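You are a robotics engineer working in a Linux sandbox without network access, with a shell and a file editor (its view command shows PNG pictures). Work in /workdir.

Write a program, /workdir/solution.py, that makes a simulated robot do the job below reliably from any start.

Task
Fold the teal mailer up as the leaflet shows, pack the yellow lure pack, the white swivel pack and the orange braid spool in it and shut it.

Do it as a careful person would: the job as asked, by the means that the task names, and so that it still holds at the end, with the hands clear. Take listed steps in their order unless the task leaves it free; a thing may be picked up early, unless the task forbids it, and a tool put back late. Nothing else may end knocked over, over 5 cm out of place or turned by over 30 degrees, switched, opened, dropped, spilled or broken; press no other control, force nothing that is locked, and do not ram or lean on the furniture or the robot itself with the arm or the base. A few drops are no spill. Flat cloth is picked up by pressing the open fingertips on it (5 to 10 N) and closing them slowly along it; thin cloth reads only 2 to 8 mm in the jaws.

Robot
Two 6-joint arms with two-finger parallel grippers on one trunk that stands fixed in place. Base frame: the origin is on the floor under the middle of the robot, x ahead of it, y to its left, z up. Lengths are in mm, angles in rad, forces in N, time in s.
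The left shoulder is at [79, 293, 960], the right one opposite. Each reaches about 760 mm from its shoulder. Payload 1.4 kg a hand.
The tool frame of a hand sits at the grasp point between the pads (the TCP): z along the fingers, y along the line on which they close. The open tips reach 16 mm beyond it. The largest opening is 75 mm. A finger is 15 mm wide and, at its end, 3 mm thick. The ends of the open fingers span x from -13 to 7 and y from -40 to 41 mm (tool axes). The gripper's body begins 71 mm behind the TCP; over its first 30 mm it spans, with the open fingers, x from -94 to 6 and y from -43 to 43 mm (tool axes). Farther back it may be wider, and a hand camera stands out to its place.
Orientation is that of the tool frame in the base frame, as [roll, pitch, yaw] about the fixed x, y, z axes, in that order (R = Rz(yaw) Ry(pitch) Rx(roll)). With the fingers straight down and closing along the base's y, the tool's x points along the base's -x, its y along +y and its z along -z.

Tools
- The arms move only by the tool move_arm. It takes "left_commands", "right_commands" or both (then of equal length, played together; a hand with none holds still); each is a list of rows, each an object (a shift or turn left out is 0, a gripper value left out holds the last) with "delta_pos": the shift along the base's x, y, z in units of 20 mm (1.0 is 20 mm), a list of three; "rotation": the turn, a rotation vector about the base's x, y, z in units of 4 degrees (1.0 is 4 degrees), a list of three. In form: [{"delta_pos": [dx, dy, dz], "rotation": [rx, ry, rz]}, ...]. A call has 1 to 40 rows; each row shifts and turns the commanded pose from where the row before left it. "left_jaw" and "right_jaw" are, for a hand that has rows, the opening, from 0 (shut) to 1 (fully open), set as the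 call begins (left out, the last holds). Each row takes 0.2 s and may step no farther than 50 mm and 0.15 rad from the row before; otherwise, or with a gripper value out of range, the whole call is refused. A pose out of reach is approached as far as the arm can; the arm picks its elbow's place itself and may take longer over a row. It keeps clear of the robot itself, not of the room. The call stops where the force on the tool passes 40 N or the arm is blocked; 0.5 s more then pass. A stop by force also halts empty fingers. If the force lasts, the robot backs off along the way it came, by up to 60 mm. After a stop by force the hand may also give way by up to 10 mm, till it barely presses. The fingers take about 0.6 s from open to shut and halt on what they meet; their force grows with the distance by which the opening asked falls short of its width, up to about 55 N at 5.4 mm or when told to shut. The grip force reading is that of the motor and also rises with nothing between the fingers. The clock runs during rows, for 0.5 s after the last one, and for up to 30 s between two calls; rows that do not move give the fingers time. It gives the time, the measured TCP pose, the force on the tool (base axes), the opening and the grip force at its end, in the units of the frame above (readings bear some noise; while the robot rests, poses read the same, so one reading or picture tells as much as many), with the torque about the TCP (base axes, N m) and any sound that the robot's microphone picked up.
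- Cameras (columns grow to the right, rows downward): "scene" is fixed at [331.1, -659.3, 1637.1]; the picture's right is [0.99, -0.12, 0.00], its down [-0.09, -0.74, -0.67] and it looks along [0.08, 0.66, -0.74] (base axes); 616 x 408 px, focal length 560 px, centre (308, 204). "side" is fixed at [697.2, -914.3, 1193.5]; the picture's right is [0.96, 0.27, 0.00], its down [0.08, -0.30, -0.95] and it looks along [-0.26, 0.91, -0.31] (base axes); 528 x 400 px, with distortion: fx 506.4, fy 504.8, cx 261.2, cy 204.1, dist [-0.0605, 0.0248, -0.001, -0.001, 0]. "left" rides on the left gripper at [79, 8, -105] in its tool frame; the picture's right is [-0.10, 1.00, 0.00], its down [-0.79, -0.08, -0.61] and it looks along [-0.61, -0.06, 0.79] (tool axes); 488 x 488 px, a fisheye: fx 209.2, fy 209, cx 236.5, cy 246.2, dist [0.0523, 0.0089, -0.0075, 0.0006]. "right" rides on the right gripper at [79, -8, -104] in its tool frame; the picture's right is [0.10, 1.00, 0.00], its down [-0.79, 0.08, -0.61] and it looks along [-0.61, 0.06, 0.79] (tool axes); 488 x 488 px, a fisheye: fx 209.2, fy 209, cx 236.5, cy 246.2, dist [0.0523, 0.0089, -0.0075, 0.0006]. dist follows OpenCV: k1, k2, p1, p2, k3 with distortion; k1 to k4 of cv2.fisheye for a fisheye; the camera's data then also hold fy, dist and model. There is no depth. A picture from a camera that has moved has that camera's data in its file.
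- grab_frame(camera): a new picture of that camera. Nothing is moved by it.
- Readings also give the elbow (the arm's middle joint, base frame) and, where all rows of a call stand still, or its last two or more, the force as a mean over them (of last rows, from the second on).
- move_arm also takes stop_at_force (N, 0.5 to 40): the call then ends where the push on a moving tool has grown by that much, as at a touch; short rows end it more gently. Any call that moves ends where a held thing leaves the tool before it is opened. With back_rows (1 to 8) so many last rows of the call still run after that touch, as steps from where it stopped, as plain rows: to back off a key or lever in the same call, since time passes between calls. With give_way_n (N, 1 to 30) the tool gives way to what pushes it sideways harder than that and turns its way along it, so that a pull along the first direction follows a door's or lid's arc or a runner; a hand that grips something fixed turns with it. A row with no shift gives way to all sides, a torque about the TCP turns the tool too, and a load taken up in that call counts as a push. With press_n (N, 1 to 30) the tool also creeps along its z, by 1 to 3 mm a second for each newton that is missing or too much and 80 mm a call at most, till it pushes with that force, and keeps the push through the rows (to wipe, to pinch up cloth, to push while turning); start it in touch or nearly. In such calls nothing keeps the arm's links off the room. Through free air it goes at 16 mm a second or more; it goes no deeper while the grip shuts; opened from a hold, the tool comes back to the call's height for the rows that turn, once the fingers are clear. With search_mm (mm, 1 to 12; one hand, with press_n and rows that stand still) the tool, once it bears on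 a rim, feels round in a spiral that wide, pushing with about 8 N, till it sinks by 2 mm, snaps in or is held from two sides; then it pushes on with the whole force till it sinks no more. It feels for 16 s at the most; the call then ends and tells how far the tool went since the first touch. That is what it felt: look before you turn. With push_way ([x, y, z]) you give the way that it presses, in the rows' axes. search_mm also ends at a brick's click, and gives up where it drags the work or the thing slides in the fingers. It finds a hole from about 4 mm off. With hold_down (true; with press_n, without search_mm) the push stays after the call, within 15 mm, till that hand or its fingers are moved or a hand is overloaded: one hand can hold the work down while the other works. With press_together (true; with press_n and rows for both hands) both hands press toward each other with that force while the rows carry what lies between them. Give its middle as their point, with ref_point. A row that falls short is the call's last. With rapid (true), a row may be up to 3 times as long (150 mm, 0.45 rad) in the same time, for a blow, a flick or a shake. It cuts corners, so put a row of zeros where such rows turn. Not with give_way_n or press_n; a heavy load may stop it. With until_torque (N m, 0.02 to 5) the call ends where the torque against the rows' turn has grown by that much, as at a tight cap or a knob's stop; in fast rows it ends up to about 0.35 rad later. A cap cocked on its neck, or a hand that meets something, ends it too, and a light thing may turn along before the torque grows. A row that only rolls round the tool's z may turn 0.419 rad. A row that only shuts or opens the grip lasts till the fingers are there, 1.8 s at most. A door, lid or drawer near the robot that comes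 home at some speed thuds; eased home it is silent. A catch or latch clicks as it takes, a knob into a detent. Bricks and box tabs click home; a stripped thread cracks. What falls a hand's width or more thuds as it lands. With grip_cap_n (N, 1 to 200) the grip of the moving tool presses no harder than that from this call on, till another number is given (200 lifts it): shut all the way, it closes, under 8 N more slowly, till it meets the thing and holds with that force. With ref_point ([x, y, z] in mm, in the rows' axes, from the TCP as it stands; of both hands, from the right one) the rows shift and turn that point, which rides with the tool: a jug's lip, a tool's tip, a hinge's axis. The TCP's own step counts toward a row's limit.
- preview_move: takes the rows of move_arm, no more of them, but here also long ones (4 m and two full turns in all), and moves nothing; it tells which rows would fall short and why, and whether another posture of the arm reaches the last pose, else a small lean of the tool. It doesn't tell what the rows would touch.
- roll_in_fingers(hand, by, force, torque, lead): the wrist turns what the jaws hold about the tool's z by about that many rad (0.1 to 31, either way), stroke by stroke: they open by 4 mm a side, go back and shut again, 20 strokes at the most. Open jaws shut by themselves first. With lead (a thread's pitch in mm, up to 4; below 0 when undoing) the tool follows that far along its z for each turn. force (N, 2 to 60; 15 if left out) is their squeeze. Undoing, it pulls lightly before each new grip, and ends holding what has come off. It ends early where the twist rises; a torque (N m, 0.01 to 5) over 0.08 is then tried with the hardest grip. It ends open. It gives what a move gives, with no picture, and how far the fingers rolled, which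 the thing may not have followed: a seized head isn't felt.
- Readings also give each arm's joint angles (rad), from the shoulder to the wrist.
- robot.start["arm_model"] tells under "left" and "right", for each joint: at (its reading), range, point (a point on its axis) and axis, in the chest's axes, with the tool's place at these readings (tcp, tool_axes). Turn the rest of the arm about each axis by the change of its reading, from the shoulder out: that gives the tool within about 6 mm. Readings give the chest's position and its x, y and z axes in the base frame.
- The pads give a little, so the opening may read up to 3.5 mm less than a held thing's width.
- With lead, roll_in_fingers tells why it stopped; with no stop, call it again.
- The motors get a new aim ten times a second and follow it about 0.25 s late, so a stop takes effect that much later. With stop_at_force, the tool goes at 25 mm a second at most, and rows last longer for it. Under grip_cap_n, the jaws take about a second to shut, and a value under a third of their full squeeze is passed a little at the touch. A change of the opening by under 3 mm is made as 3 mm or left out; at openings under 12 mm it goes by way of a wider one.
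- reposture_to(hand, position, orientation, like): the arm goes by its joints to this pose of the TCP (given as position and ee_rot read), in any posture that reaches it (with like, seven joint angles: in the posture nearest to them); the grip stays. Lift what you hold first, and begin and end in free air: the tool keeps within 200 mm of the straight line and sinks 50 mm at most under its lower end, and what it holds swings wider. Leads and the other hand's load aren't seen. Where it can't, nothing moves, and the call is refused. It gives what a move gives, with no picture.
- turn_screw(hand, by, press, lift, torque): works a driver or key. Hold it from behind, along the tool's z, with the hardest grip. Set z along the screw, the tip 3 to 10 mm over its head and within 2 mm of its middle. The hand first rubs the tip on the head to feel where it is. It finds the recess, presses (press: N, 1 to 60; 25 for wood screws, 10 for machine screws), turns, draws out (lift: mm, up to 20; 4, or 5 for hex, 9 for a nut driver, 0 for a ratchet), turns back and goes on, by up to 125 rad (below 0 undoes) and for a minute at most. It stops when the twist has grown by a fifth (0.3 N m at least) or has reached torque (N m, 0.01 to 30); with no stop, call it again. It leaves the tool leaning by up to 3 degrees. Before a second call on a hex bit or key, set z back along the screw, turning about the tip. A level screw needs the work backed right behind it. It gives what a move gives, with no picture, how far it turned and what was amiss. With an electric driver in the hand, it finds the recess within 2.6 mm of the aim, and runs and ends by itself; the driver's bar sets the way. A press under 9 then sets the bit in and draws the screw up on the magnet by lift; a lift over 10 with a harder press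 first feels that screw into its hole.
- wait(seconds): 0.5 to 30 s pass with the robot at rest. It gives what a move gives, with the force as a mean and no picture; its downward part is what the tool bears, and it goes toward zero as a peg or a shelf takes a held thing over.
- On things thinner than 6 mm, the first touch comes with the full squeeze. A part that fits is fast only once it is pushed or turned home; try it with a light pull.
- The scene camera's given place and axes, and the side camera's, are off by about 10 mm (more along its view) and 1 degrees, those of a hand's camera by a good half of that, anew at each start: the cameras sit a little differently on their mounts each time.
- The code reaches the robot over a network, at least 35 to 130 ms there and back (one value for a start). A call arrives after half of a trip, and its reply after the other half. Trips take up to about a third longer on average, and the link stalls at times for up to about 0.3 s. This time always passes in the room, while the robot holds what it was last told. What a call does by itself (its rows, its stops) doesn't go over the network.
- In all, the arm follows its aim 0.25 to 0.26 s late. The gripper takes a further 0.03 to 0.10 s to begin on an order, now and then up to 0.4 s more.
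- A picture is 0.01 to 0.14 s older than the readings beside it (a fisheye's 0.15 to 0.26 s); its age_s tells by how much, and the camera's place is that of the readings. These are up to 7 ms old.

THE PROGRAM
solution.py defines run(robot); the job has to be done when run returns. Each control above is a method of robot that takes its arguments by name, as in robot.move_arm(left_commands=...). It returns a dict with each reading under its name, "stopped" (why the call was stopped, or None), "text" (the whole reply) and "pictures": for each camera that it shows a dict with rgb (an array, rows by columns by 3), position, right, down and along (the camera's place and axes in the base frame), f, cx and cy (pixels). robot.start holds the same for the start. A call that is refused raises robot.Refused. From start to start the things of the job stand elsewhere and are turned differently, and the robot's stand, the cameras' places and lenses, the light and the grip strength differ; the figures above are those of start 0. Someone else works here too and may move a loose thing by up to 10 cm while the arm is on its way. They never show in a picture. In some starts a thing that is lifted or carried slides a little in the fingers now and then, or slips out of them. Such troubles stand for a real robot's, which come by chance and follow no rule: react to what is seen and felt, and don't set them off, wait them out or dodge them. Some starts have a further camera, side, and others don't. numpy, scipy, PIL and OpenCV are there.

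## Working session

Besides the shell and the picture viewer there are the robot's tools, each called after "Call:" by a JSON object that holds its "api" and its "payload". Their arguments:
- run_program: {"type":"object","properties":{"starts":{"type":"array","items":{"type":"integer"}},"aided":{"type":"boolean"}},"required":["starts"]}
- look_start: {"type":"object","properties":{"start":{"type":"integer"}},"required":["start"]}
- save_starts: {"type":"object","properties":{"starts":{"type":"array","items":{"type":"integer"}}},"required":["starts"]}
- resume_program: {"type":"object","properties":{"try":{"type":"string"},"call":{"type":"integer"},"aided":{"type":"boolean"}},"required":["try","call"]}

Start 0 reads:
t: 0.0
left_position: [353.0, 173.7, 951.5]
left_ee_rot: [-3.131, -0.002, 3.131]
left_ft_force: [-0.8, -0.5, -0.5]
left_torque: [0.0, -0.01, 0.04]
left_gripper_width: 75.0
left_grasp_force: 0.0
left_joint angles: [0.354, 0.34, 0.0, 1.539, 1.26, 1.562, 0.346]
left_elbow: [160.8, 262.1, 1208.9]
right_position: [328.6, -522.4, 953.5]
right_ee_rot: [-3.126, 0.003, 3.128]
right_ft_force: [-0.3, -0.3, 0.3]
right_torque: [0.02, 0.0, 0.02]
right_gripper_width: 75.0
right_grasp_force: 0.1
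right_joint angles: [-0.614, 0.426, 0.0, 1.41, 1.293, 1.581, -0.6]
right_elbow: [165.0, -373.9, 1200.0]
chest position: [-0.0, -0.0, 960.1]
chest axes: [[1.0, 0.0, 0.0], [0.0, 1.0, 0.0], [0.0, 0.0, 1.0]]
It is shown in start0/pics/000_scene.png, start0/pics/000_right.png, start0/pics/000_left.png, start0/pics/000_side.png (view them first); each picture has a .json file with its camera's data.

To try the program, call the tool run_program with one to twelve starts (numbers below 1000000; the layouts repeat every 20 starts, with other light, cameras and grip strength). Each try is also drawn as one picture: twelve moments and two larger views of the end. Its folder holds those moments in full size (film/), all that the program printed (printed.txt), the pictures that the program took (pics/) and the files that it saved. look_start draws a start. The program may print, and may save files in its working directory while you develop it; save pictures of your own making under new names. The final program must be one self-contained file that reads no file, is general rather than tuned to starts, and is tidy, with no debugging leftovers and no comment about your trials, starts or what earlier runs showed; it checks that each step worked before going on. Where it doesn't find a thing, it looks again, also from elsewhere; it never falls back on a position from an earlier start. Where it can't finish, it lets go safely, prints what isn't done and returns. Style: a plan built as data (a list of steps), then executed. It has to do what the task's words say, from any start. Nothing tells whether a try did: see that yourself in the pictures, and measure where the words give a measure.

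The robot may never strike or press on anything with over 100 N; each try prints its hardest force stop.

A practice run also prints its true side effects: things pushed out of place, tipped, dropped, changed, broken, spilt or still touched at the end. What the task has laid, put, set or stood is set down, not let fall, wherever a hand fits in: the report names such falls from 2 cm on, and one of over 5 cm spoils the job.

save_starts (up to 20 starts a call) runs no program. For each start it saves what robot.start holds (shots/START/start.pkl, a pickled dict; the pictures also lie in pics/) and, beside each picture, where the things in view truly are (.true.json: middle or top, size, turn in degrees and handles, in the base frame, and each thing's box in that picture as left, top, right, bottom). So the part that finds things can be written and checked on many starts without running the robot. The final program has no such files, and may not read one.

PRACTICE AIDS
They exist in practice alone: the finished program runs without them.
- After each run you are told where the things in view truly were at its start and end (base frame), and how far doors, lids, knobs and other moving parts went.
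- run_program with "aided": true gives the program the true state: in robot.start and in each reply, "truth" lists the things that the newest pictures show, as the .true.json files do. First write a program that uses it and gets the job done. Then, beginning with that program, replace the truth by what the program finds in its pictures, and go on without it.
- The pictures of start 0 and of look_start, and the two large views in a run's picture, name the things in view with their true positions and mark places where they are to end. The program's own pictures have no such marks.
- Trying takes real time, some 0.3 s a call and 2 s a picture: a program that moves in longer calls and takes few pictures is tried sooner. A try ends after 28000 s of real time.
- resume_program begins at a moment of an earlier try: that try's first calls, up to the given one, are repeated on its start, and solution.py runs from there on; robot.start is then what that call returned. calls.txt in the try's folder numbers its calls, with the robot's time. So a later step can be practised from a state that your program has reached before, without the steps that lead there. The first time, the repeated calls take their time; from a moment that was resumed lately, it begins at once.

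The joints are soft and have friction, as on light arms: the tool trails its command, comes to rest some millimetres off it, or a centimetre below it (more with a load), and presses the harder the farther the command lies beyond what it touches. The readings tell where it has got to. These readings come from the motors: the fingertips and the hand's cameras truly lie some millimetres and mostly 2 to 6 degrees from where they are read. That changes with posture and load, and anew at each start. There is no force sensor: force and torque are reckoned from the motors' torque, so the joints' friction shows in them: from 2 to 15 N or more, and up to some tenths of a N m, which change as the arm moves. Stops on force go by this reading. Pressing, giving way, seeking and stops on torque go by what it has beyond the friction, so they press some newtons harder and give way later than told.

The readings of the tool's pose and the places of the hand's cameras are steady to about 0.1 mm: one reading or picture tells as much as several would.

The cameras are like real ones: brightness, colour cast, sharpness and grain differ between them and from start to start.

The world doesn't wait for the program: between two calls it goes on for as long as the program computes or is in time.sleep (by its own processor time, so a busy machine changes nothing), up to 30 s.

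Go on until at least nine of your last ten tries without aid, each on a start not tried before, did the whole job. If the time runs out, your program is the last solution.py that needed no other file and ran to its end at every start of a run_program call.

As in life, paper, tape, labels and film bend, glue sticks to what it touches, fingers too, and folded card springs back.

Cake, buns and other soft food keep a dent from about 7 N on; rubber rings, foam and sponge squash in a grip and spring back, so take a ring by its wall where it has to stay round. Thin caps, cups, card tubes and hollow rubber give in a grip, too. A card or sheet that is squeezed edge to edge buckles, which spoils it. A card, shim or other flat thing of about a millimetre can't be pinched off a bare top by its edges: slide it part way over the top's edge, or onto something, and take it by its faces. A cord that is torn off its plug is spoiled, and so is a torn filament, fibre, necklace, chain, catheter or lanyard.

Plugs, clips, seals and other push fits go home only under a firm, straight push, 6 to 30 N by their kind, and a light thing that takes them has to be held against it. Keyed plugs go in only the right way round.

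```bash
cd /workdir; ls -laR . | head -50; for f in start0/pics/*.json; do echo $f; cat $f; echo; done; nproc; free -g; python3 -V; pip list 2>/dev/null
```

```text
.:
total 16
drwxr-xr-x  4 agent agent 4096 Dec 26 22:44 .
drwxr-xr-x 22 root  root  4096 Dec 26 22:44 ..
drwxr-xr-x  2 agent agent 4096 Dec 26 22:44 pics
drwxr-xr-x  3 agent agent 4096 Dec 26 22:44 start0

./pics:
total 8
drwxr-xr-x 2 agent agent 4096 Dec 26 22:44 .
drwxr-xr-x 4 agent agent 4096 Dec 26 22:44 ..

./start0:
total 12
drwxr-xr-x 3 agent agent 4096 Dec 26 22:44 .
drwxr-xr-x 4 agent agent 4096 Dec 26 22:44 ..
drwxr-xr-x 2 agent agent 4096 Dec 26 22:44 pics

./start0/pics:
total 1368
drwxr-xr-x 2 agent agent   4096 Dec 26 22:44 .
drwxr-xr-x 3 agent agent   4096 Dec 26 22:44 ..
-rw-r--r-- 1 agent agent    274 Jan  1  1970 000_left.json
-rw-r--r-- 1 agent agent 313733 Jan  1  1970 000_left.png
-rw-r--r-- 1 agent agent    274 Jan  1  1970 000_right.json
-rw-r--r-- 1 agent agent 293078 Jan  1  1970 000_right.png
-rw-r--r-- 1 agent agent    196 Jan  1  1970 000_scene.json
-rw-r--r-- 1 agent agent 421137 Jan  1  1970 000_scene.png
-rw-r--r-- 1 agent agent    274 Jan  1  1970 000_side.json
-rw-r--r-- 1 agent agent 342124 Jan  1  1970 000_side.png
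start0/pics/000_left.json
{"position": [274.1, 183.2, 1056.6], "right": [0.1077, 0.9941, -0.0106], "down": [0.7868, -0.0787, 0.6121], "along": [0.6077, -0.0743, -0.7907], "f": 209.2, "cx": 236.5, "cy": 246.2, "fy": 209.0, "dist": [0.0523, 0.0089, -0.0075, 0.0006], "model": "fisheye", "age_s": 0.251}
start0/pics/000_right.json
{"position": [249.5, -527.5, 1056.2], "right": [-0.0831, 0.9964, -0.0167], "down": [0.7859, 0.0758, 0.6136], "along": [0.6127, 0.0379, -0.7894], "f": 209.2, "cx": 236.5, "cy": 246.2, "fy": 209.0, "dist": [0.0523, 0.0089, -0.0075, 0.0006], "model": "fisheye", "age_s": 0.228}
start0/pics/000_scene.json
{"position": [331.1, -659.3, 1637.1], "right": [0.9929, -0.1189, 0.0], "down": [-0.0885, -0.7392, -0.6677], "along": [0.0794, 0.663, -0.7444], "f": 560.5, "cx": 308.0, "cy": 204.0, "age_s": 0.061}
start0/pics/000_side.json
{"position": [697.2, -914.3, 1193.5], "right": [0.9631, 0.2692, 0.0], "down": [0.0845, -0.3025, -0.9494], "along": [-0.2555, 0.9144, -0.3141], "f": 506.4, "cx": 261.2, "cy": 204.1, "fy": 504.8, "dist": [-0.0605, 0.0248, -0.001, -0.001, 0], "model": "radial", "age_s": 0.092}
2
               total        used        free      shared  buff/cache   available
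Mem:               3           0           3           0           0           3
Swap:              0           0           0
Python 3.13.15
```

View /workdir/start0/pics/000_scene.png

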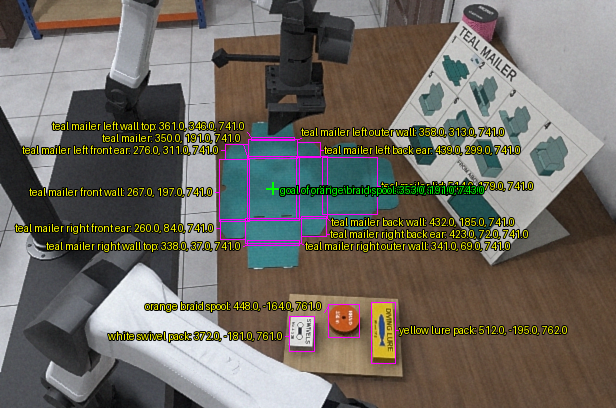

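View /workdir/start0/pics/000_right.png

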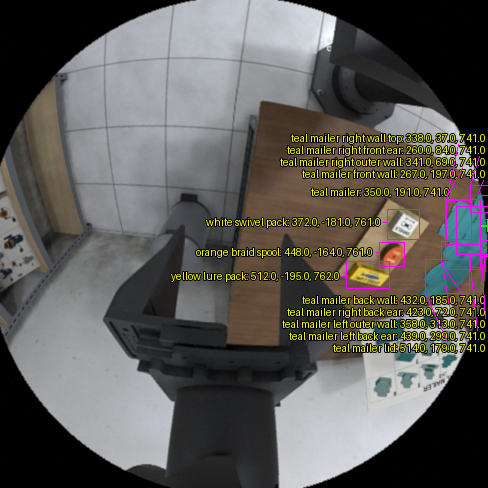

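View /workdir/start0/pics/000_left.png

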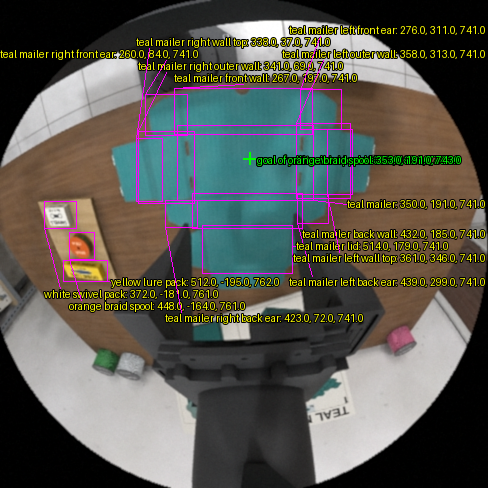

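View /workdir/start0/pics/000_side.png

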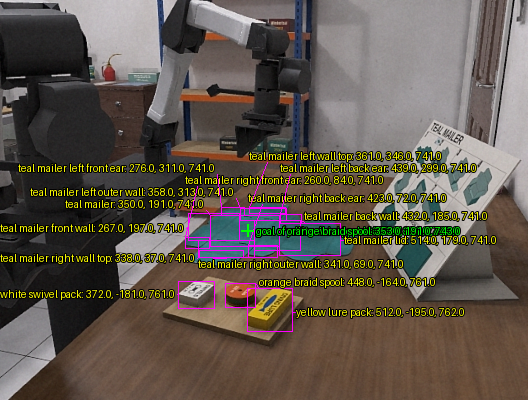

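Call:
{"api": "save_starts", "payload": {"starts": [0,1,2,3,4,5,6,7,8,9,10,11,12,13,14,15,16,17,18,19]}}

```text
shots/0: start.pkl, pics/000_scene.true.json, pics/000_right.true.json, pics/000_left.true.json, pics/000_side.true.json
shots/1: start.pkl, pics/000_scene.true.json, pics/000_right.true.json, pics/000_left.true.json, pics/000_side.true.json
shots/2: start.pkl, pics/000_scene.true.json, pics/000_right.true.json, pics/000_left.true.json, pics/000_side.true.json
shots/3: start.pkl, pics/000_scene.true.json, pics/000_right.true.json, pics/000_left.true.json, pics/000_side.true.json
shots/4: start.pkl, pics/000_scene.true.json, pics/000_right.true.json, pics/000_left.true.json, pics/000_side.true.json
shots/5: start.pkl, pics/000_scene.true.json, pics/000_right.true.json, pics/000_left.true.json, pics/000_side.true.json
shots/6: start.pkl, pics/000_scene.true.json, pics/000_right.true.json, pics/000_left.true.json, pics/000_side.true.json
shots/7: start.pkl, pics/000_scene.true.json, pics/000_right.true.json, pics/000_left.true.json, pics/000_side.true.json
shots/8: start.pkl, pics/000_scene.true.json, pics/000_right.true.json, pics/000_left.true.json, pics/000_side.true.json
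shots/9: start.pkl, pics/000_scene.true.json, pics/000_right.true.json, pics/000_left.true.json, pics/000_side.true.json
shots/10: start.pkl, pics/000_scene.true.json, pics/000_right.true.json, pics/000_left.true.json, pics/000_side.true.json
shots/11: start.pkl, pics/000_scene.true.json, pics/000_right.true.json, pics/000_left.true.json, pics/000_side.true.json
shots/12: start.pkl, pics/000_scene.true.json, pics/000_right.true.json, pics/000_left.true.json, pics/000_side.true.json
shots/13: start.pkl, pics/000_scene.true.json, pics/000_right.true.json, pics/000_left.true.json, pics/000_side.true.json
shots/14: start.pkl, pics/000_scene.true.json, pics/000_right.true.json, pics/000_left.true.json, pics/000_side.true.json
shots/15: start.pkl, pics/000_scene.true.json, pics/000_right.true.json, pics/000_left.true.json, pics/000_side.true.json
shots/16: start.pkl, pics/000_scene.true.json, pics/000_right.true.json, pics/000_left.true.json, pics/000_side.true.json
shots/17: start.pkl, pics/000_scene.true.json, pics/000_right.true.json, pics/000_left.true.json, pics/000_side.true.json
shots/18: start.pkl, pics/000_scene.true.json, pics/000_right.true.json, pics/000_left.true.json, pics/000_side.true.json
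shots/19: start.pkl, pics/000_scene.true.json, pics/000_right.true.json, pics/000_left.true.json, pics/000_side.true.json
```

```bash
cd /workdir; ls shots/0 shots/0/pics; cat shots/0/pics/000_scene.true.json; echo; python3 -c "
import pickle,pprint
d=pickle.load(open('shots/0/start.pkl','rb'))
for k,v in d.items():
    if k=='pictures':
        for c,p in v.items():
            print(c,{a:(b if a!='rgb' else b.shape) for a,b in p.items()})
    else: print(k, ':', v)
"
```

```text
shots/0:
pics
start.pkl

shots/0/pics:
000_left.json
000_left.png
000_left.true.json
000_right.json
000_right.png
000_right.true.json
000_scene.json
000_scene.png
000_scene.true.json
000_side.json
000_side.png
000_side.true.json
{"time_s": 0.0, "things": [{"name": "teal mailer", "centre": [350.0, 191.0, 741.0], "size": [186.0, 108.0, 3.0], "yaw": -94.0, "tilt": 0, "foot_top_z": [740.0, 743.0], "box": [247, 156, 299, 220]}, {"name": "yellow lure pack", "centre": [512.0, -195.0, 762.0], "size": [105.0, 36.0, 20.0], "yaw": -100.0, "tilt": 0, "foot_top_z": [752.0, 772.0], "box": [371, 302, 395, 363]}, {"name": "teal mailer inside", "top": [353.0, 191.0, 743.0], "size": [142.0, 81.0], "yaw": -94.0}, {"name": "white swivel pack", "centre": [372.0, -181.0, 761.0], "size": [56.0, 40.0, 18.0], "yaw": -100.0, "tilt": 0, "foot_top_z": [752.0, 770.0], "box": [289, 316, 314, 351]}, {"name": "orange braid spool", "centre": [448.0, -164.0, 761.0], "size": [54.0, 54.0, 18.0], "yaw": -100.0, "tilt": 0, "foot_top_z": [752.0, 770.0], "box": [328, 304, 359, 337]}, {"name": "teal mailer back wall", "centre": [432.0, 185.0, 741.0], "moves": "turns", "axis": [-0.07, -1.0, 0.0], "pivot": [403.0, 187.0, 741.0], "now": -0.0, "shut_open": [90.0, 0.0], "box": [296, 156, 327, 218]}, {"name": "teal mailer front wall", "centre":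 [267.0, 197.0, 741.0], "moves": "turns", "axis": [0.07, 1.0, 0.0], "pivot": [296.0, 195.0, 741.0], "now": 0.0, "shut_open": [90.0, 0.0], "box": [219, 159, 249, 221]}, {"name": "teal mailer right outer wall", "centre": [341.0, 69.0, 741.0], "moves": "turns", "axis": [-1.0, 0.07, 0.0], "pivot": [343.0, 98.0, 741.0], "now": -0.0, "shut_open": [90.0, 0.0], "box": [245, 218, 301, 243]}, {"name": "teal mailer right back ear", "centre": [423.0, 72.0, 741.0], "handles": [[418.0, 54.0, 741.0]], "moves": "turns", "axis": [-1.0, 0.07, 0.0], "pivot": [427.0, 96.0, 741.0], "now": 0.0, "shut_open": [90.0, 0.0], "box": [301, 216, 326, 236]}, {"name": "teal mailer left outer wall", "centre": [358.0, 313.0, 741.0], "moves": "turns", "axis": [1.0, -0.07, 0.0], "pivot": [356.0, 284.0, 741.0], "now": -0.0, "shut_open": [90.0, 0.0], "box": [248, 139, 297, 158]}, {"name": "teal mailer right front ear", "centre": [260.0, 84.0, 741.0], "handles": [[262.0, 65.0, 741.0]], "moves": "turns", "axis": [-1.0, 0.07, 0.0], "pivot": [259.0, 108.0, 741.0], "now": -0.0, "shut_open": [90.0, 0.0], "box": [220, 219, 245, 239]}, {"name": "teal mailer right wall top", "centre": [338.0, 37.0, 741.0], "moves": "turns", "axis": [-1.0, 0.07, 0.0], "pivot": [339.0, 40.0, 741.0], "now": 0.0, "shut_open": [90.0, 0.0], "box": [247, 240, 299, 245]}, {"name": "teal mailer left back ear", "centre": [439.0, 299.0, 741.0], "handles": [[437.0, 317.0, 741.0]], "moves": "turns", "axis": [1.0, -0.07, 0.0], "pivot": [440.0, 275.0, 741.0], "now": 0.0, "shut_open": [90.0, 0.0], "box": [297, 142, 320, 157]}, {"name": "teal mailer left front ear", "centre": [276.0, 311.0, 741.0], "handles": [[281.0, 328.0, 741.0]], "moves": "turns", "axis": [1.0, -0.07, 0.0], "pivot": [272.0, 287.0, 741.0], "now": -0.0, "shut_open": [90.0, 0.0], "box":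 [225, 144, 248, 159]}, {"name": "teal mailer lid", "centre": [514.0, 179.0, 741.0], "moves": "turns", "axis": [-0.07, -1.0, 0.0], "pivot": [461.0, 183.0, 741.0], "now": -0.0, "shut_open": [90.0, 0.0], "box": [322, 157, 377, 214]}, {"name": "teal mailer left wall top", "centre": [361.0, 346.0, 741.0], "moves": "turns", "axis": [1.0, -0.07, 0.0], "pivot": [360.0, 342.0, 741.0], "now": 0.0, "shut_open": [90.0, 0.0], "box": [251, 137, 294, 140]}]}
stopped : None
text : t: 0.0
left_position: [353.0, 173.7, 951.5]
left_ee_rot: [-3.131, -0.002, 3.131]
left_ft_force: [-0.8, -0.5, -0.5]
left_torque: [0.0, -0.01, 0.04]
left_gripper_width: 75.0
left_grasp_force: 0.0
left_joint angles: [0.354, 0.34, 0.0, 1.539, 1.26, 1.562, 0.346]
left_elbow: [160.8, 262.1, 1208.9]
right_position: [328.6, -522.4, 953.5]
right_ee_rot: [-3.126, 0.003, 3.128]
right_ft_force: [-0.3, -0.3, 0.3]
right_torque: [0.02, 0.0, 0.02]
right_gripper_width: 75.0
right_grasp_force: 0.1
right_joint angles: [-0.614, 0.426, 0.0, 1.41, 1.293, 1.581, -0.6]
right_elbow: [165.0, -373.9, 1200.0]
chest position: [-0.0, -0.0, 960.1]
chest axes: [[1.0, 0.0, 0.0], [0.0, 1.0, 0.0], [0.0, 0.0, 1.0]]
t : 0.0
left_position : [353.0, 173.7, 951.5]
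left_ee_rot : [-3.131, -0.002, 3.131]
left_ft_force : [-0.8, -0.5, -0.5]
left_torque : [0.0, -0.01, 0.04]
left_gripper_width : 75.0
left_grasp_force : 0.0
left_joint angles : [0.354, 0.34, 0.0, 1.539, 1.26, 1.562, 0.346]
left_elbow : [160.8, 262.1, 1208.9]
right_position : [328.6, -522.4, 953.5]
right_ee_rot : [-3.126, 0.003, 3.128]
right_ft_force : [-0.3, -0.3, 0.3]
right_torque : [0.02, 0.0, 0.02]
right_gripper_width : 75.0
right_grasp_force : 0.1
right_joint angles : [-0.614, 0.426, 0.0, 1.41, 1.293, 1.581, -0.6]
right_elbow : [165.0, -373.9, 1200.0]
chest position : [-0.0, -0.0, 960.1]
chest axes : [[1.0, 0.0, 0.0], [0.0, 1.0, 0.0], [0.0, 0.0, 1.0]]
scene {'position': array([ 331.1, -659.3, 1637.1]), 'right': array([ 0.9929, -0.1189,  0.    ]), 'down': array([-0.0885, -0.7392, -0.6677]), 'along': array([ 0.0794,  0.663 , -0.7444]), 'f': 560.5, 'cx': 308.0, 'cy': 204.0, 'age_s': 0.061, 'rgb': (408, 616, 3)}
right {'position': array([ 249.5, -527.5, 1056.2]), 'right': array([-0.0831,  0.9964, -0.0167]), 'down': array([0.7859, 0.0758, 0.6136]), 'along': array([ 0.6127,  0.0379, -0.7894]), 'f': 209.2, 'cx': 236.5, 'cy': 246.2, 'fy': 209.0, 'dist': array([ 0.0523,  0.0089, -0.0075,  0.0006]), 'model': 'fisheye', 'age_s': 0.228, 'rgb': (488, 488, 3)}
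left {'position': array([ 274.1,  183.2, 1056.6]), 'right': array([ 0.1077,  0.9941, -0.0106]), 'down': array([ 0.7868, -0.0787,  0.6121]), 'along': array([ 0.6077, -0.0743, -0.7907]), 'f': 209.2, 'cx': 236.5, 'cy': 246.2, 'fy': 209.0, 'dist': array([ 0.0523,  0.0089, -0.0075,  0.0006]), 'model': 'fisheye', 'age_s': 0.251, 'rgb': (488, 488, 3)}
side {'position': array([ 697.2, -914.3, 1193.5]), 'right': array([0.9631, 0.2692, 0.    ]), 'down': array([ 0.0845, -0.3025, -0.9494]), 'along': array([-0.2555,  0.9144, -0.3141]), 'f': 506.4, 'cx': 261.2, 'cy': 204.1, 'fy': 504.8, 'dist': array([-0.0605,  0.0248, -0.001 , -0.001 ,  0.    ]), 'model': 'radial', 'age_s': 0.092, 'rgb': (400, 528, 3)}
arm_model : {'left': {'at': [0.355, 0.33964, 0.0, 1.5399, 1.25978, 1.56137, 0.34488], 'range': [[-2.58309, 3.01942], [-1.53589, 2.05949], [0.0, 0.0], [0.03491, 3.05433], [-1.53589, 1.53589], [0.03491, 3.10669], [-2.05949, 2.05949]], 'point': [[60.0, 300.0, -40.9], [78.7, 293.0, 0.0], [78.7, 293.0, 0.0], [161.2, 262.4, 248.9], [397.1, 175.0, 231.6], [434.3, 161.2, 157.7], [397.3, 174.6, 122.3]], 'axis': [[0.0, 0.0, -1.0], [0.3477, 0.9376, 0.0], [0.0, 0.0, 0.0], [0.3477, 0.9376, 0.0], [0.3477, 0.9376, 0.0], [0.9376, -0.3477, 0.0023], [0.0012, 0.0097, 1.0]], 'slides': [False, False, False, False, False, False, False], 'tcp': [353.1, 173.8, -8.6], 'tool_axes': [[-0.9999, 0.0102, 0.0011], [0.0102, 0.9999, -0.0097], [-0.0012, -0.0097, -1.0]]}, 'right': {'at': [-0.61505, 0.42586, 0.0, 1.41092, 1.29277, 1.58144, -0.60092], 'range': [[-2.58309, 3.01942], [-1.53589, 2.05949], [0.0, 0.0], [0.03491, 3.05433], [-1.53589, 1.53589], [0.03491, 3.10669], [-2.05949, 2.05949]], 'point': [[60.0, -300.0, -40.9], [76.3, -311.5, 0.0], [76.3, -311.5, 0.0], [165.4, -374.5, 240.4], [371.4, -520.0, 233.9], [404.3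, -543.3, 160.4], [372.2, -521.1, 124.6]], 'axis': [[0.0, 0.0, 1.0], [0.577, 0.8167, 0.0], [0.0, 0.0, 0.0], [0.577, 0.8167, 0.0], [0.577, 0.8167, 0.0], [-0.8167, 0.577, -0.0121], [0.0037, -0.0156, -0.9999]], 'slides': [False, False, False, False, False, False, False], 'tcp': [328.7, -522.5, -6.5], 'tool_axes': [[-0.9999, 0.0142, -0.0039], [0.0142, 0.9998, -0.0156], [0.0037, -0.0156, -0.9999]]}}
```

```bash
cd /workdir; mkdir -p tmp; python3 -c "
from PIL import Image
for k in range(5):
    W=Image.new('RGB',(616*2,408*2))
    for i in range(4):
        W.paste(Image.open(f'shots/{k*4+i}/pics/000_scene.png'),((i%2)*616,(i//2)*408))
    W.save(f'tmp/sc{k}.png')
"; python3 -c "import cv2,scipy,numpy;print(cv2.__version__,scipy.__version__,numpy.__version__)"; python3 -c "import matplotlib"; python3 -c "import mujoco"; which gcc g++
```

```text
4.12.0 1.16.1 2.3.5Traceback (most recent call last):
  File "<string>", line 1, in <module>
    import matplotlib
ModuleNotFoundError: No module named 'matplotlib'
which: no gcc in (/usr/local/sbin:/usr/local/bin:/usr/sbin:/usr/bin:/sbin:/bin)
which: no g++ in (/usr/local/sbin:/usr/local/bin:/usr/sbin:/usr/bin:/sbin:/bin)
```

View /workdir/tmp/sc0.png

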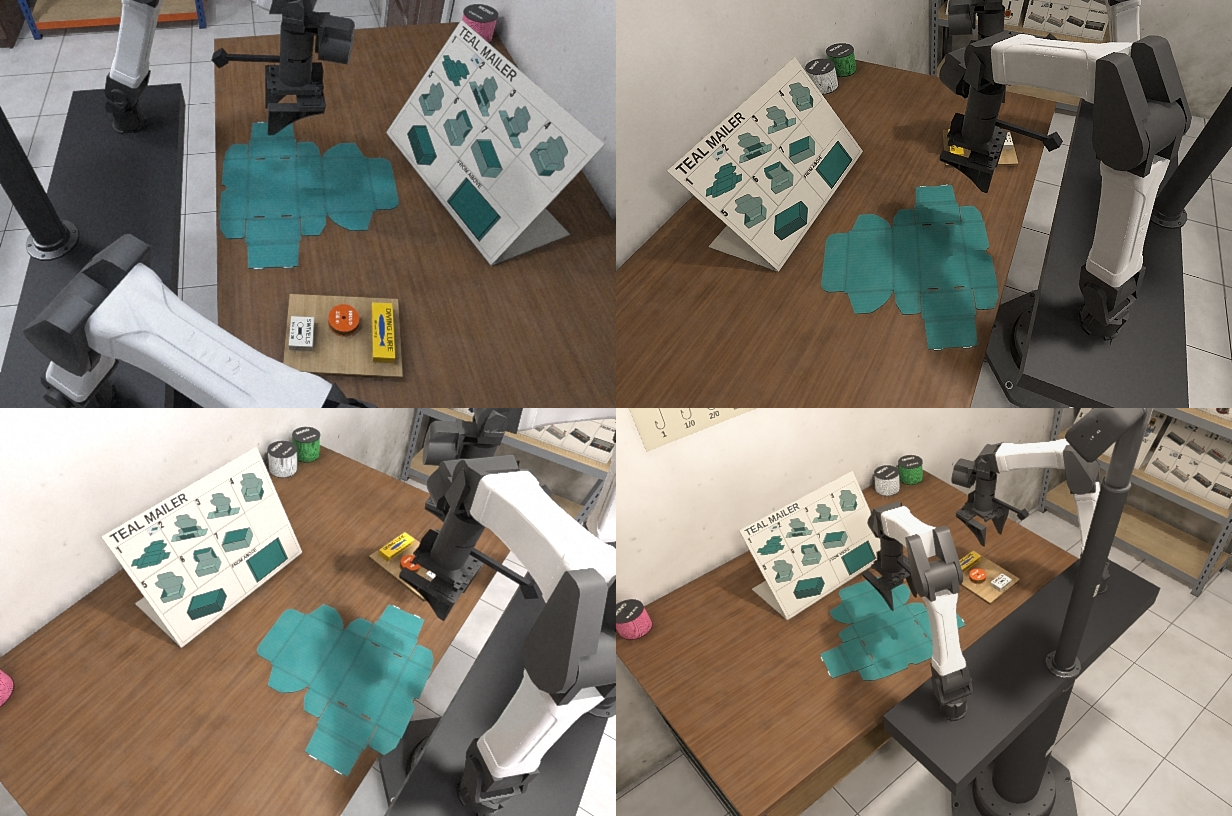

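View /workdir/tmp/sc1.png

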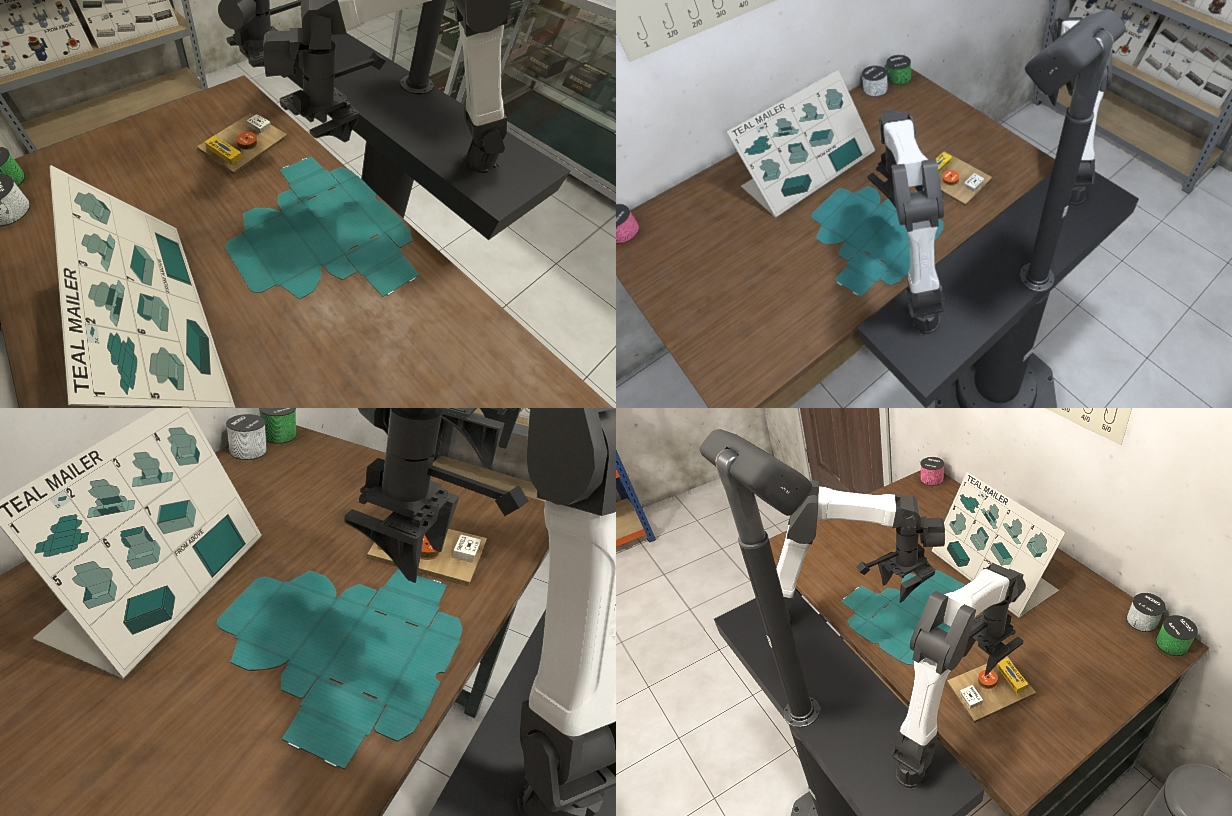

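View /workdir/tmp/sc2.png

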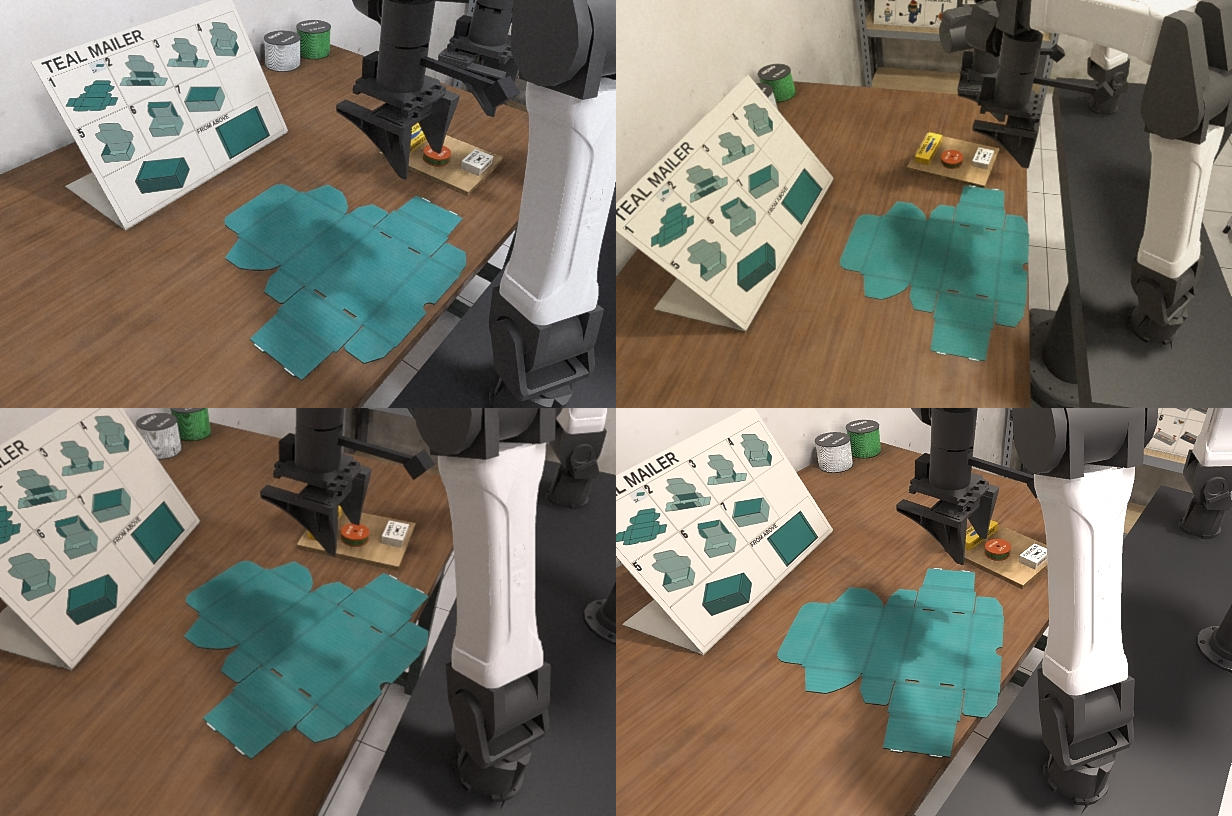

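```bash
cd /workdir; python3 -c "
import json,pickle,glob
for s in range(20):
    th={}
    for f in glob.glob(f'shots/{s}/pics/*.true.json'):
        for t in json.load(open(f))['things']: th[t['name']]=t
    d=pickle.load(open(f'shots/{s}/start.pkl','rb'))
    print(s, list(d['pictures']), d['left_position'], d['right_position'], d['chest position'], d['pictures']['scene']['position'])
    for n in th:
        if n in ('teal mailer','yellow lure pack','white swivel pack','orange braid spool') or not n.startswith('teal'):
            t=th[n]; print('    ',n,t.get('centre'),t.get('size'),t.get('yaw'))
"

```

```text
0 ['scene', 'right', 'left', 'side'] [353.0, 173.7, 951.5] [328.6, -522.4, 953.5] [-0.0, -0.0, 960.1] [ 331.1 -659.3 1637.1]
     teal mailer [350.0, 191.0, 741.0] [186.0, 108.0, 3.0] -94.0
     yellow lure pack [512.0, -195.0, 762.0] [105.0, 36.0, 20.0] -100.0
     white swivel pack [372.0, -181.0, 761.0] [56.0, 40.0, 18.0] -100.0
     orange braid spool [448.0, -164.0, 761.0] [54.0, 54.0, 18.0] -100.0
1 ['scene', 'right', 'left', 'side'] [311.9, 119.8, 951.2] [352.2, -179.1, 951.5] [0.1, -0.0, 960.0] [ 230.1  674.5 1496.1]
     teal mailer [378.0, 196.0, 741.0] [186.0, 108.0, 3.0] -65.0
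     yellow lure pack [463.0, -159.0, 762.0] [105.0, 36.0, 20.0] -68.0
     white swivel pack [337.0, -221.0, 761.0] [56.0, 40.0, 18.0] -68.0
     orange braid spool [392.0, -166.0, 761.0] [54.0, 54.0, 18.0] -68.0
     order board [400.0, -185.0, 746.0] [150.0, 200.0, 12.0] -68.0
2 ['scene', 'right', 'left', 'side'] [259.8, 86.3, 1000.1] [307.5, -124.2, 986.7] [-0.1, 0.1, 960.0] [ 209.9  588.7 1580. ]
     teal mailer [328.0, 175.0, 741.0] [186.0, 108.0, 3.0] -83.0
     yellow lure pack [484.0, -202.0, 762.0] [105.0, 36.0, 20.0] -102.0
     white swivel pack [345.0, -183.0, 761.0] [56.0, 40.0, 18.0] -102.0
     orange braid spool [422.0, -168.0, 761.0] [54.0, 54.0, 18.0] -102.0
     order board [418.0, -188.0, 746.0] [150.0, 200.0, 12.0] -102.0
3 ['scene', 'right', 'left', 'side'] [344.3, 190.6, 951.5] [355.0, -172.9, 950.7] [0.0, -0.1, 959.9] [-428.2  866.9 1994. ]
     teal mailer [395.0, 191.0, 741.0] [186.0, 108.0, 3.0] -107.0
     yellow lure pack [460.0, -189.0, 762.0] [105.0, 36.0, 20.0] -89.0
     white swivel pack [320.0, -201.0, 761.0] [56.0, 40.0, 18.0] -89.0
     orange braid spool [391.0, -170.0, 761.0] [54.0, 54.0, 18.0] -89.0
     order board [392.0, -190.0, 746.0] [150.0, 200.0, 12.0] -89.0
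4 ['scene', 'right', 'left', 'side'] [318.2, 102.0, 952.5] [302.6, -140.5, 974.2] [-0.0, -0.2, 960.1] [ 755.3  628.  1492.3]
     teal mailer [342.0, 175.0, 741.0] [186.0, 108.0, 3.0] -94.0
     yellow lure pack [467.0, -178.0, 762.0] [105.0, 36.0, 20.0] -77.0
     white swivel pack [333.0, -219.0, 761.0] [56.0, 40.0, 18.0] -77.0
     orange braid spool [396.0, -174.0, 761.0] [54.0, 54.0, 18.0] -77.0
     order board [401.0, -193.0, 746.0] [150.0, 200.0, 12.0] -77.0
5 ['scene', 'right', 'left', 'side'] [303.7, 136.7, 983.9] [311.0, -536.1, 951.2] [0.0, -0.1, 960.0] [-430.3  773.3 2088.4]
     teal mailer [382.0, 134.0, 741.0] [186.0, 108.0, 3.0] -77.0
     yellow lure pack [496.0, -172.0, 762.0] [105.0, 36.0, 20.0] -82.0
     white swivel pack [359.0, -201.0, 761.0] [56.0, 40.0, 18.0] -82.0
     orange braid spool [426.0, -161.0, 761.0] [54.0, 54.0, 18.0] -82.0
6 ['scene', 'right', 'left', 'side'] [316.4, 104.7, 951.9] [339.1, -203.8, 973.5] [0.1, 0.0, 960.2] [ 115.6  663.7 1388.5]
     teal mailer [366.0, 112.0, 741.0] [186.0, 108.0, 3.0] -84.0
     yellow lure pack [487.0, -172.0, 762.0] [105.0, 36.0, 20.0] -80.0
     white swivel pack [351.0, -207.0, 761.0] [56.0, 40.0, 18.0] -80.0
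     orange braid spool [416.0, -164.0, 761.0] [54.0, 54.0, 18.0] -80.0
     order board [420.0, -184.0, 746.0] [150.0, 200.0, 12.0] -80.0
7 ['scene', 'right', 'left', 'side'] [318.6, 99.0, 978.0] [339.8, -202.5, 950.7] [0.1, 0.2, 960.0] [-304.2 -788.2 2033. ]
     teal mailer [384.0, 162.0, 741.0] [186.0, 108.0, 3.0] -79.0
     yellow lure pack [497.0, -206.0, 762.0] [105.0, 36.0, 20.0] -102.0
     white swivel pack [358.0, -187.0, 761.0] [56.0, 40.0, 18.0] -102.0
     orange braid spool [435.0, -172.0, 761.0] [54.0, 54.0, 18.0] -102.0
     order board [431.0, -192.0, 746.0] [150.0, 200.0, 12.0] -102.0
8 ['scene', 'right', 'left', 'side'] [301.5, 140.2, 976.2] [310.5, -120.5, 951.2] [-0.0, 0.0, 960.0] [  28.9  666.8 1366.9]
     teal mailer [347.0, 160.0, 741.0] [186.0, 108.0, 3.0] -90.0
     yellow lure pack [494.0, -191.0, 762.0] [105.0, 36.0, 20.0] -89.0
     white swivel pack [354.0, -203.0, 761.0] [56.0, 40.0, 18.0] -89.0
     orange braid spool [426.0, -172.0, 761.0] [54.0, 54.0, 18.0] -89.0
     order board [426.0, -192.0, 746.0] [150.0, 200.0, 12.0] -89.0
9 ['scene', 'right', 'left', 'side'] [265.0, 67.4, 1006.0] [307.7, -130.5, 950.8] [0.1, 0.0, 960.1] [ 344.5  689.5 1478. ]
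     teal mailer [339.0, 125.0, 741.0] [186.0, 108.0, 3.0] -93.0
     yellow lure pack [477.0, -197.0, 762.0] [105.0, 36.0, 20.0] -101.0
     white swivel pack [338.0, -179.0, 761.0] [56.0, 40.0, 18.0] -101.0
     orange braid spool [414.0, -164.0, 761.0] [54.0, 54.0, 18.0] -101.0
     order board [410.0, -183.0, 746.0] [150.0, 200.0, 12.0] -101.0
10 ['scene', 'right', 'left', 'side'] [321.8, 90.7, 951.7] [287.4, -170.6, 1024.1] [0.1, 0.0, 959.9] [  85.   646.7 1375.8]
     teal mailer [323.0, 122.0, 741.0] [186.0, 108.0, 3.0] -105.0
     yellow lure pack [469.0, -171.0, 762.0] [105.0, 36.0, 20.0] -83.0
     white swivel pack [331.0, -198.0, 761.0] [56.0, 40.0, 18.0] -83.0
     orange braid spool [399.0, -159.0, 761.0] [54.0, 54.0, 18.0] -83.0
11 ['scene', 'right', 'left', 'side'] [322.0, 90.8, 951.7] [285.4, -174.4, 1002.4] [-0.1, -0.0, 960.1] [  33.1  632.2 1365.8]
     teal mailer [358.0, 124.0, 741.0] [186.0, 108.0, 3.0] -65.0
     yellow lure pack [460.0, -191.0, 762.0] [105.0, 36.0, 20.0] -97.0
     white swivel pack [320.0, -184.0, 761.0] [56.0, 40.0, 18.0] -97.0
     orange braid spool [395.0, -163.0, 761.0] [54.0, 54.0, 18.0] -97.0
     order board [393.0, -183.0, 746.0] [150.0, 200.0, 12.0] -97.0
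12 ['scene', 'right', 'left', 'side'] [261.5, 70.5, 987.9] [252.0, -475.2, 997.0] [-0.1, 0.2, 960.0] [ 168.1  695.1 1384.6]
     teal mailer [377.0, 129.0, 741.0] [186.0, 108.0, 3.0] -110.0
     yellow lure pack [514.0, -192.0, 762.0] [105.0, 36.0, 20.0] -99.0
     white swivel pack [374.0, -181.0, 761.0] [56.0, 40.0, 18.0] -99.0
     orange braid spool [450.0, -162.0, 761.0] [54.0, 54.0, 18.0] -99.0
13 ['scene', 'right', 'left', 'side'] [358.8, 165.2, 951.3] [301.0, -144.6, 975.2] [0.0, 0.1, 959.9] [ 185.4  630.2 1500.6]
     teal mailer [367.0, 193.0, 741.0] [186.0, 108.0, 3.0] -112.0
     yellow lure pack [489.0, -179.0, 762.0] [105.0, 36.0, 20.0] -85.0
     white swivel pack [351.0, -202.0, 761.0] [56.0, 40.0, 18.0] -85.0
     orange braid spool [420.0, -166.0, 761.0] [54.0, 54.0, 18.0] -85.0
     order board [422.0, -186.0, 746.0] [150.0, 200.0, 12.0] -85.0
14 ['scene', 'right', 'left', 'side'] [353.2, 175.3, 951.2] [350.5, -183.2, 950.6] [0.1, -0.1, 960.0] [  74.9  890.3 1713.5]
     teal mailer [366.0, 185.0, 741.0] [186.0, 108.0, 3.0] -88.0
     yellow lure pack [479.0, -177.0, 762.0] [105.0, 36.0, 20.0] -90.0
     white swivel pack [339.0, -188.0, 761.0] [56.0, 40.0, 18.0] -90.0
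     orange braid spool [410.0, -158.0, 761.0] [54.0, 54.0, 18.0] -90.0
     order board [411.0, -178.0, 746.0] [150.0, 200.0, 12.0] -90.0
15 ['scene', 'right', 'left', 'side'] [257.9, 87.9, 1016.9] [359.4, -162.7, 950.6] [-0.0, -0.1, 960.1] [ 361.8  788.9 1342. ]
     teal mailer [356.0, 147.0, 741.0] [186.0, 108.0, 3.0] -127.0
     yellow lure pack [503.0, -183.0, 762.0] [105.0, 36.0, 20.0] -91.0
     white swivel pack [363.0, -191.0, 761.0] [56.0, 40.0, 18.0] -91.0
     orange braid spool [436.0, -162.0, 761.0] [54.0, 54.0, 18.0] -91.0
     order board [435.0, -182.0, 746.0] [150.0, 200.0, 12.0] -91.0
16 ['scene', 'right', 'left', 'side'] [313.9, 114.0, 951.7] [265.9, -457.2, 1001.9] [0.1, 0.0, 960.0] [-530.1  943.  1893.7]
     teal mailer [415.0, 196.0, 741.0] [186.0, 108.0, 3.0] -78.0
     yellow lure pack [455.0, -191.0, 762.0] [105.0, 36.0, 20.0] -97.0
     white swivel pack [315.0, -183.0, 761.0] [56.0, 40.0, 18.0] -97.0
     orange braid spool [390.0, -162.0, 761.0] [54.0, 54.0, 18.0] -97.0
17 ['scene', 'right', 'left', 'side'] [265.6, 59.5, 952.4] [331.1, -215.4, 950.3] [-0.1, 0.1, 960.1] [ 402.6  752.2 1356.8]
     teal mailer [400.0, 106.0, 741.0] [186.0, 108.0, 3.0] -128.0
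     yellow lure pack [480.0, -193.0, 762.0] [105.0, 36.0, 20.0] -88.0
     white swivel pack [341.0, -207.0, 761.0] [56.0, 40.0, 18.0] -88.0
     orange braid spool [412.0, -175.0, 761.0] [54.0, 54.0, 18.0] -88.0
     order board [412.0, -195.0, 746.0] [150.0, 200.0, 12.0] -88.0
18 ['scene', 'right', 'left', 'side'] [316.7, 106.1, 952.0] [323.5, -524.1, 951.9] [-0.1, -0.1, 959.8] [-282.5  750.9 1614.5]
     teal mailer [381.0, 178.0, 741.0] [186.0, 108.0, 3.0] -97.0
     yellow lure pack [469.0, -173.0, 762.0] [105.0, 36.0, 20.0] -81.0
     white swivel pack [332.0, -205.0, 761.0] [56.0, 40.0, 18.0] -81.0
     orange braid spool [398.0, -164.0, 761.0] [54.0, 54.0, 18.0] -81.0
19 ['scene', 'right', 'left', 'side'] [304.6, 132.4, 951.4] [310.6, -536.2, 952.6] [0.1, 0.1, 960.2] [ 352.3 -626.2 1662.5]
     teal mailer [370.0, 129.0, 741.0] [186.0, 108.0, 3.0] -100.0
     yellow lure pack [501.0, -157.0, 762.0] [105.0, 36.0, 20.0] -74.0
     white swivel pack [369.0, -205.0, 761.0] [56.0, 40.0, 18.0] -74.0
     orange braid spool [430.0, -156.0, 761.0] [54.0, 54.0, 18.0] -74.0
```

```bash
cd /workdir; python3 -c "
from PIL import Image
im=Image.open('shots/6/pics/000_scene.png').crop((0,0,270,280)).resize((270*4,280*4),Image.LANCZOS); im.save('tmp/a.png')
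im=Image.open('shots/8/pics/000_scene.png').crop((210,170,480,390)).resize((270*4,220*4),Image.LANCZOS); im.save('tmp/b.png')
"; python3 -c "
import json,glob
th={}
for s in [8]:
    for f in glob.glob(f'shots/{s}/pics/*.true.json'):
        for t in json.load(open(f))['things']: th[t['name']]=t
for n in th: print(th[n])
names=set()
for f in glob.glob(f'shots/*/pics/*.true.json'):
    for t in json.load(open(f))['things']: names.add(t['name'])
print(sorted(names))
"
```

```text
{'name': 'teal mailer', 'centre': [347.0, 160.0, 741.0], 'size': [186.0, 108.0, 3.0], 'yaw': -90.0, 'tilt': 0, 'foot_top_z': [740.0, 743.0], 'box': [190, 138, 314, 214]}
{'name': 'yellow lure pack', 'centre': [494.0, -191.0, 762.0], 'size': [105.0, 36.0, 20.0], 'yaw': -89.0, 'tilt': 0, 'foot_top_z': [752.0, 772.0], 'box': [87, 255, 131, 277]}
{'name': 'teal mailer inside', 'top': [351.0, 160.0, 743.0], 'size': [142.0, 81.0], 'yaw': -90.0}
{'name': 'white swivel pack', 'centre': [354.0, -203.0, 761.0], 'size': [56.0, 40.0, 18.0], 'yaw': -89.0, 'tilt': 0, 'foot_top_z': [752.0, 770.0], 'box': [60, 202, 92, 228]}
{'name': 'orange braid spool', 'centre': [426.0, -172.0, 761.0], 'size': [54.0, 54.0, 18.0], 'yaw': -89.0, 'tilt': 0, 'foot_top_z': [752.0, 770.0], 'box': [89, 228, 114, 254]}
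{'name': 'teal mailer right inner wall', 'centre': [348.0, -27.0, 741.0], 'handles': [[348.0, -48.0, 741.0]], 'moves': 'turns', 'axis': [-1.0, 0.0, 0.0], 'pivot': [348.0, 2.0, 741.0], 'now': 0.0, 'shut_open': [90.0, 0.0], 'box': [124, 160, 174, 218]}
{'name': 'teal mailer front wall', 'centre': [264.0, 160.0, 741.0], 'moves': 'turns', 'axis': [0.0, 1.0, 0.0], 'pivot': [293.0, 160.0, 741.0], 'now': 0.0, 'shut_open': [90.0, 0.0], 'box': [183, 101, 313, 155]}
{'name': 'teal mailer right wall top', 'centre': [348.0, 5.0, 741.0], 'moves': 'turns', 'axis': [-1.0, 0.0, 0.0], 'pivot': [348.0, 9.0, 741.0], 'now': 0.0, 'shut_open': [90.0, 0.0], 'box': [152, 160, 178, 215]}
{'name': 'order board', 'centre': [426.0, -192.0, 746.0], 'size': [150.0, 200.0, 12.0], 'yaw': -89.0, 'tilt': 0, 'foot_top_z': [740.0, 752.0], 'box': [53, 187, 143, 271]}
{'name': 'teal mailer right front ear', 'centre': [266.0, 46.0, 741.0], 'handles': [[270.0, 28.0, 741.0]], 'moves': 'turns', 'axis': [-1.0, 0.0, 0.0], 'pivot': [264.0, 70.0, 741.0], 'now': -0.0, 'shut_open': [90.0, 0.0], 'box': [157, 118, 196, 158]}
{'name': 'teal mailer right outer wall', 'centre': [348.0, 37.0, 741.0], 'moves': 'turns', 'axis': [-1.0, 0.0, 0.0], 'pivot': [348.0, 67.0, 741.0], 'now': -0.0, 'shut_open': [90.0, 0.0], 'box': [155, 153, 207, 217]}
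{'name': 'teal mailer back wall', 'centre': [430.0, 160.0, 741.0], 'moves': 'turns', 'axis': [0.0, -1.0, 0.0], 'pivot': [401.0, 160.0, 741.0], 'now': -0.0, 'shut_open': [90.0, 0.0], 'box': [206, 201, 307, 238]}
{'name': 'teal mailer left front ear', 'centre': [265.0, 273.0, 741.0], 'handles': [[269.0, 291.0, 741.0]], 'moves': 'turns', 'axis': [1.0, 0.0, 0.0], 'pivot': [263.0, 249.0, 741.0], 'now': -0.0, 'shut_open': [90.0, 0.0], 'box': [303, 104, 342, 143]}
{'name': 'teal mailer left outer wall', 'centre': [347.0, 282.0, 741.0], 'moves': 'turns', 'axis': [1.0, 0.0, 0.0], 'pivot': [347.0, 253.0, 741.0], 'now': -0.0, 'shut_open': [90.0, 0.0], 'box': [303, 134, 350, 204]}
{'name': 'teal mailer right back ear', 'centre': [429.0, 47.0, 741.0], 'handles': [[425.0, 28.0, 741.0]], 'moves': 'turns', 'axis': [-1.0, 0.0, 0.0], 'pivot': [431.0, 70.0, 741.0], 'now': 0.0, 'shut_open': [90.0, 0.0], 'box': [182, 212, 212, 238]}
{'name': 'teal mailer left wall top', 'centre': [346.0, 315.0, 741.0], 'moves': 'turns', 'axis': [1.0, 0.0, 0.0], 'pivot': [346.0, 311.0, 741.0], 'now': 0.0, 'shut_open': [90.0, 0.0], 'box': [333, 140, 353, 199]}
['orange braid spool', 'order board', 'teal mailer', 'teal mailer back wall', 'teal mailer front wall', 'teal mailer inside', 'teal mailer left back ear', 'teal mailer left front ear', 'teal mailer left inner wall', 'teal mailer left outer wall', 'teal mailer left wall top', 'teal mailer lid', 'teal mailer right back ear', 'teal mailer right front ear', 'teal mailer right inner wall', 'teal mailer right lid wing', 'teal mailer right outer wall', 'teal mailer right wall top', 'teal mailer tuck flap', 'white swivel pack', 'yellow lure pack']
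```

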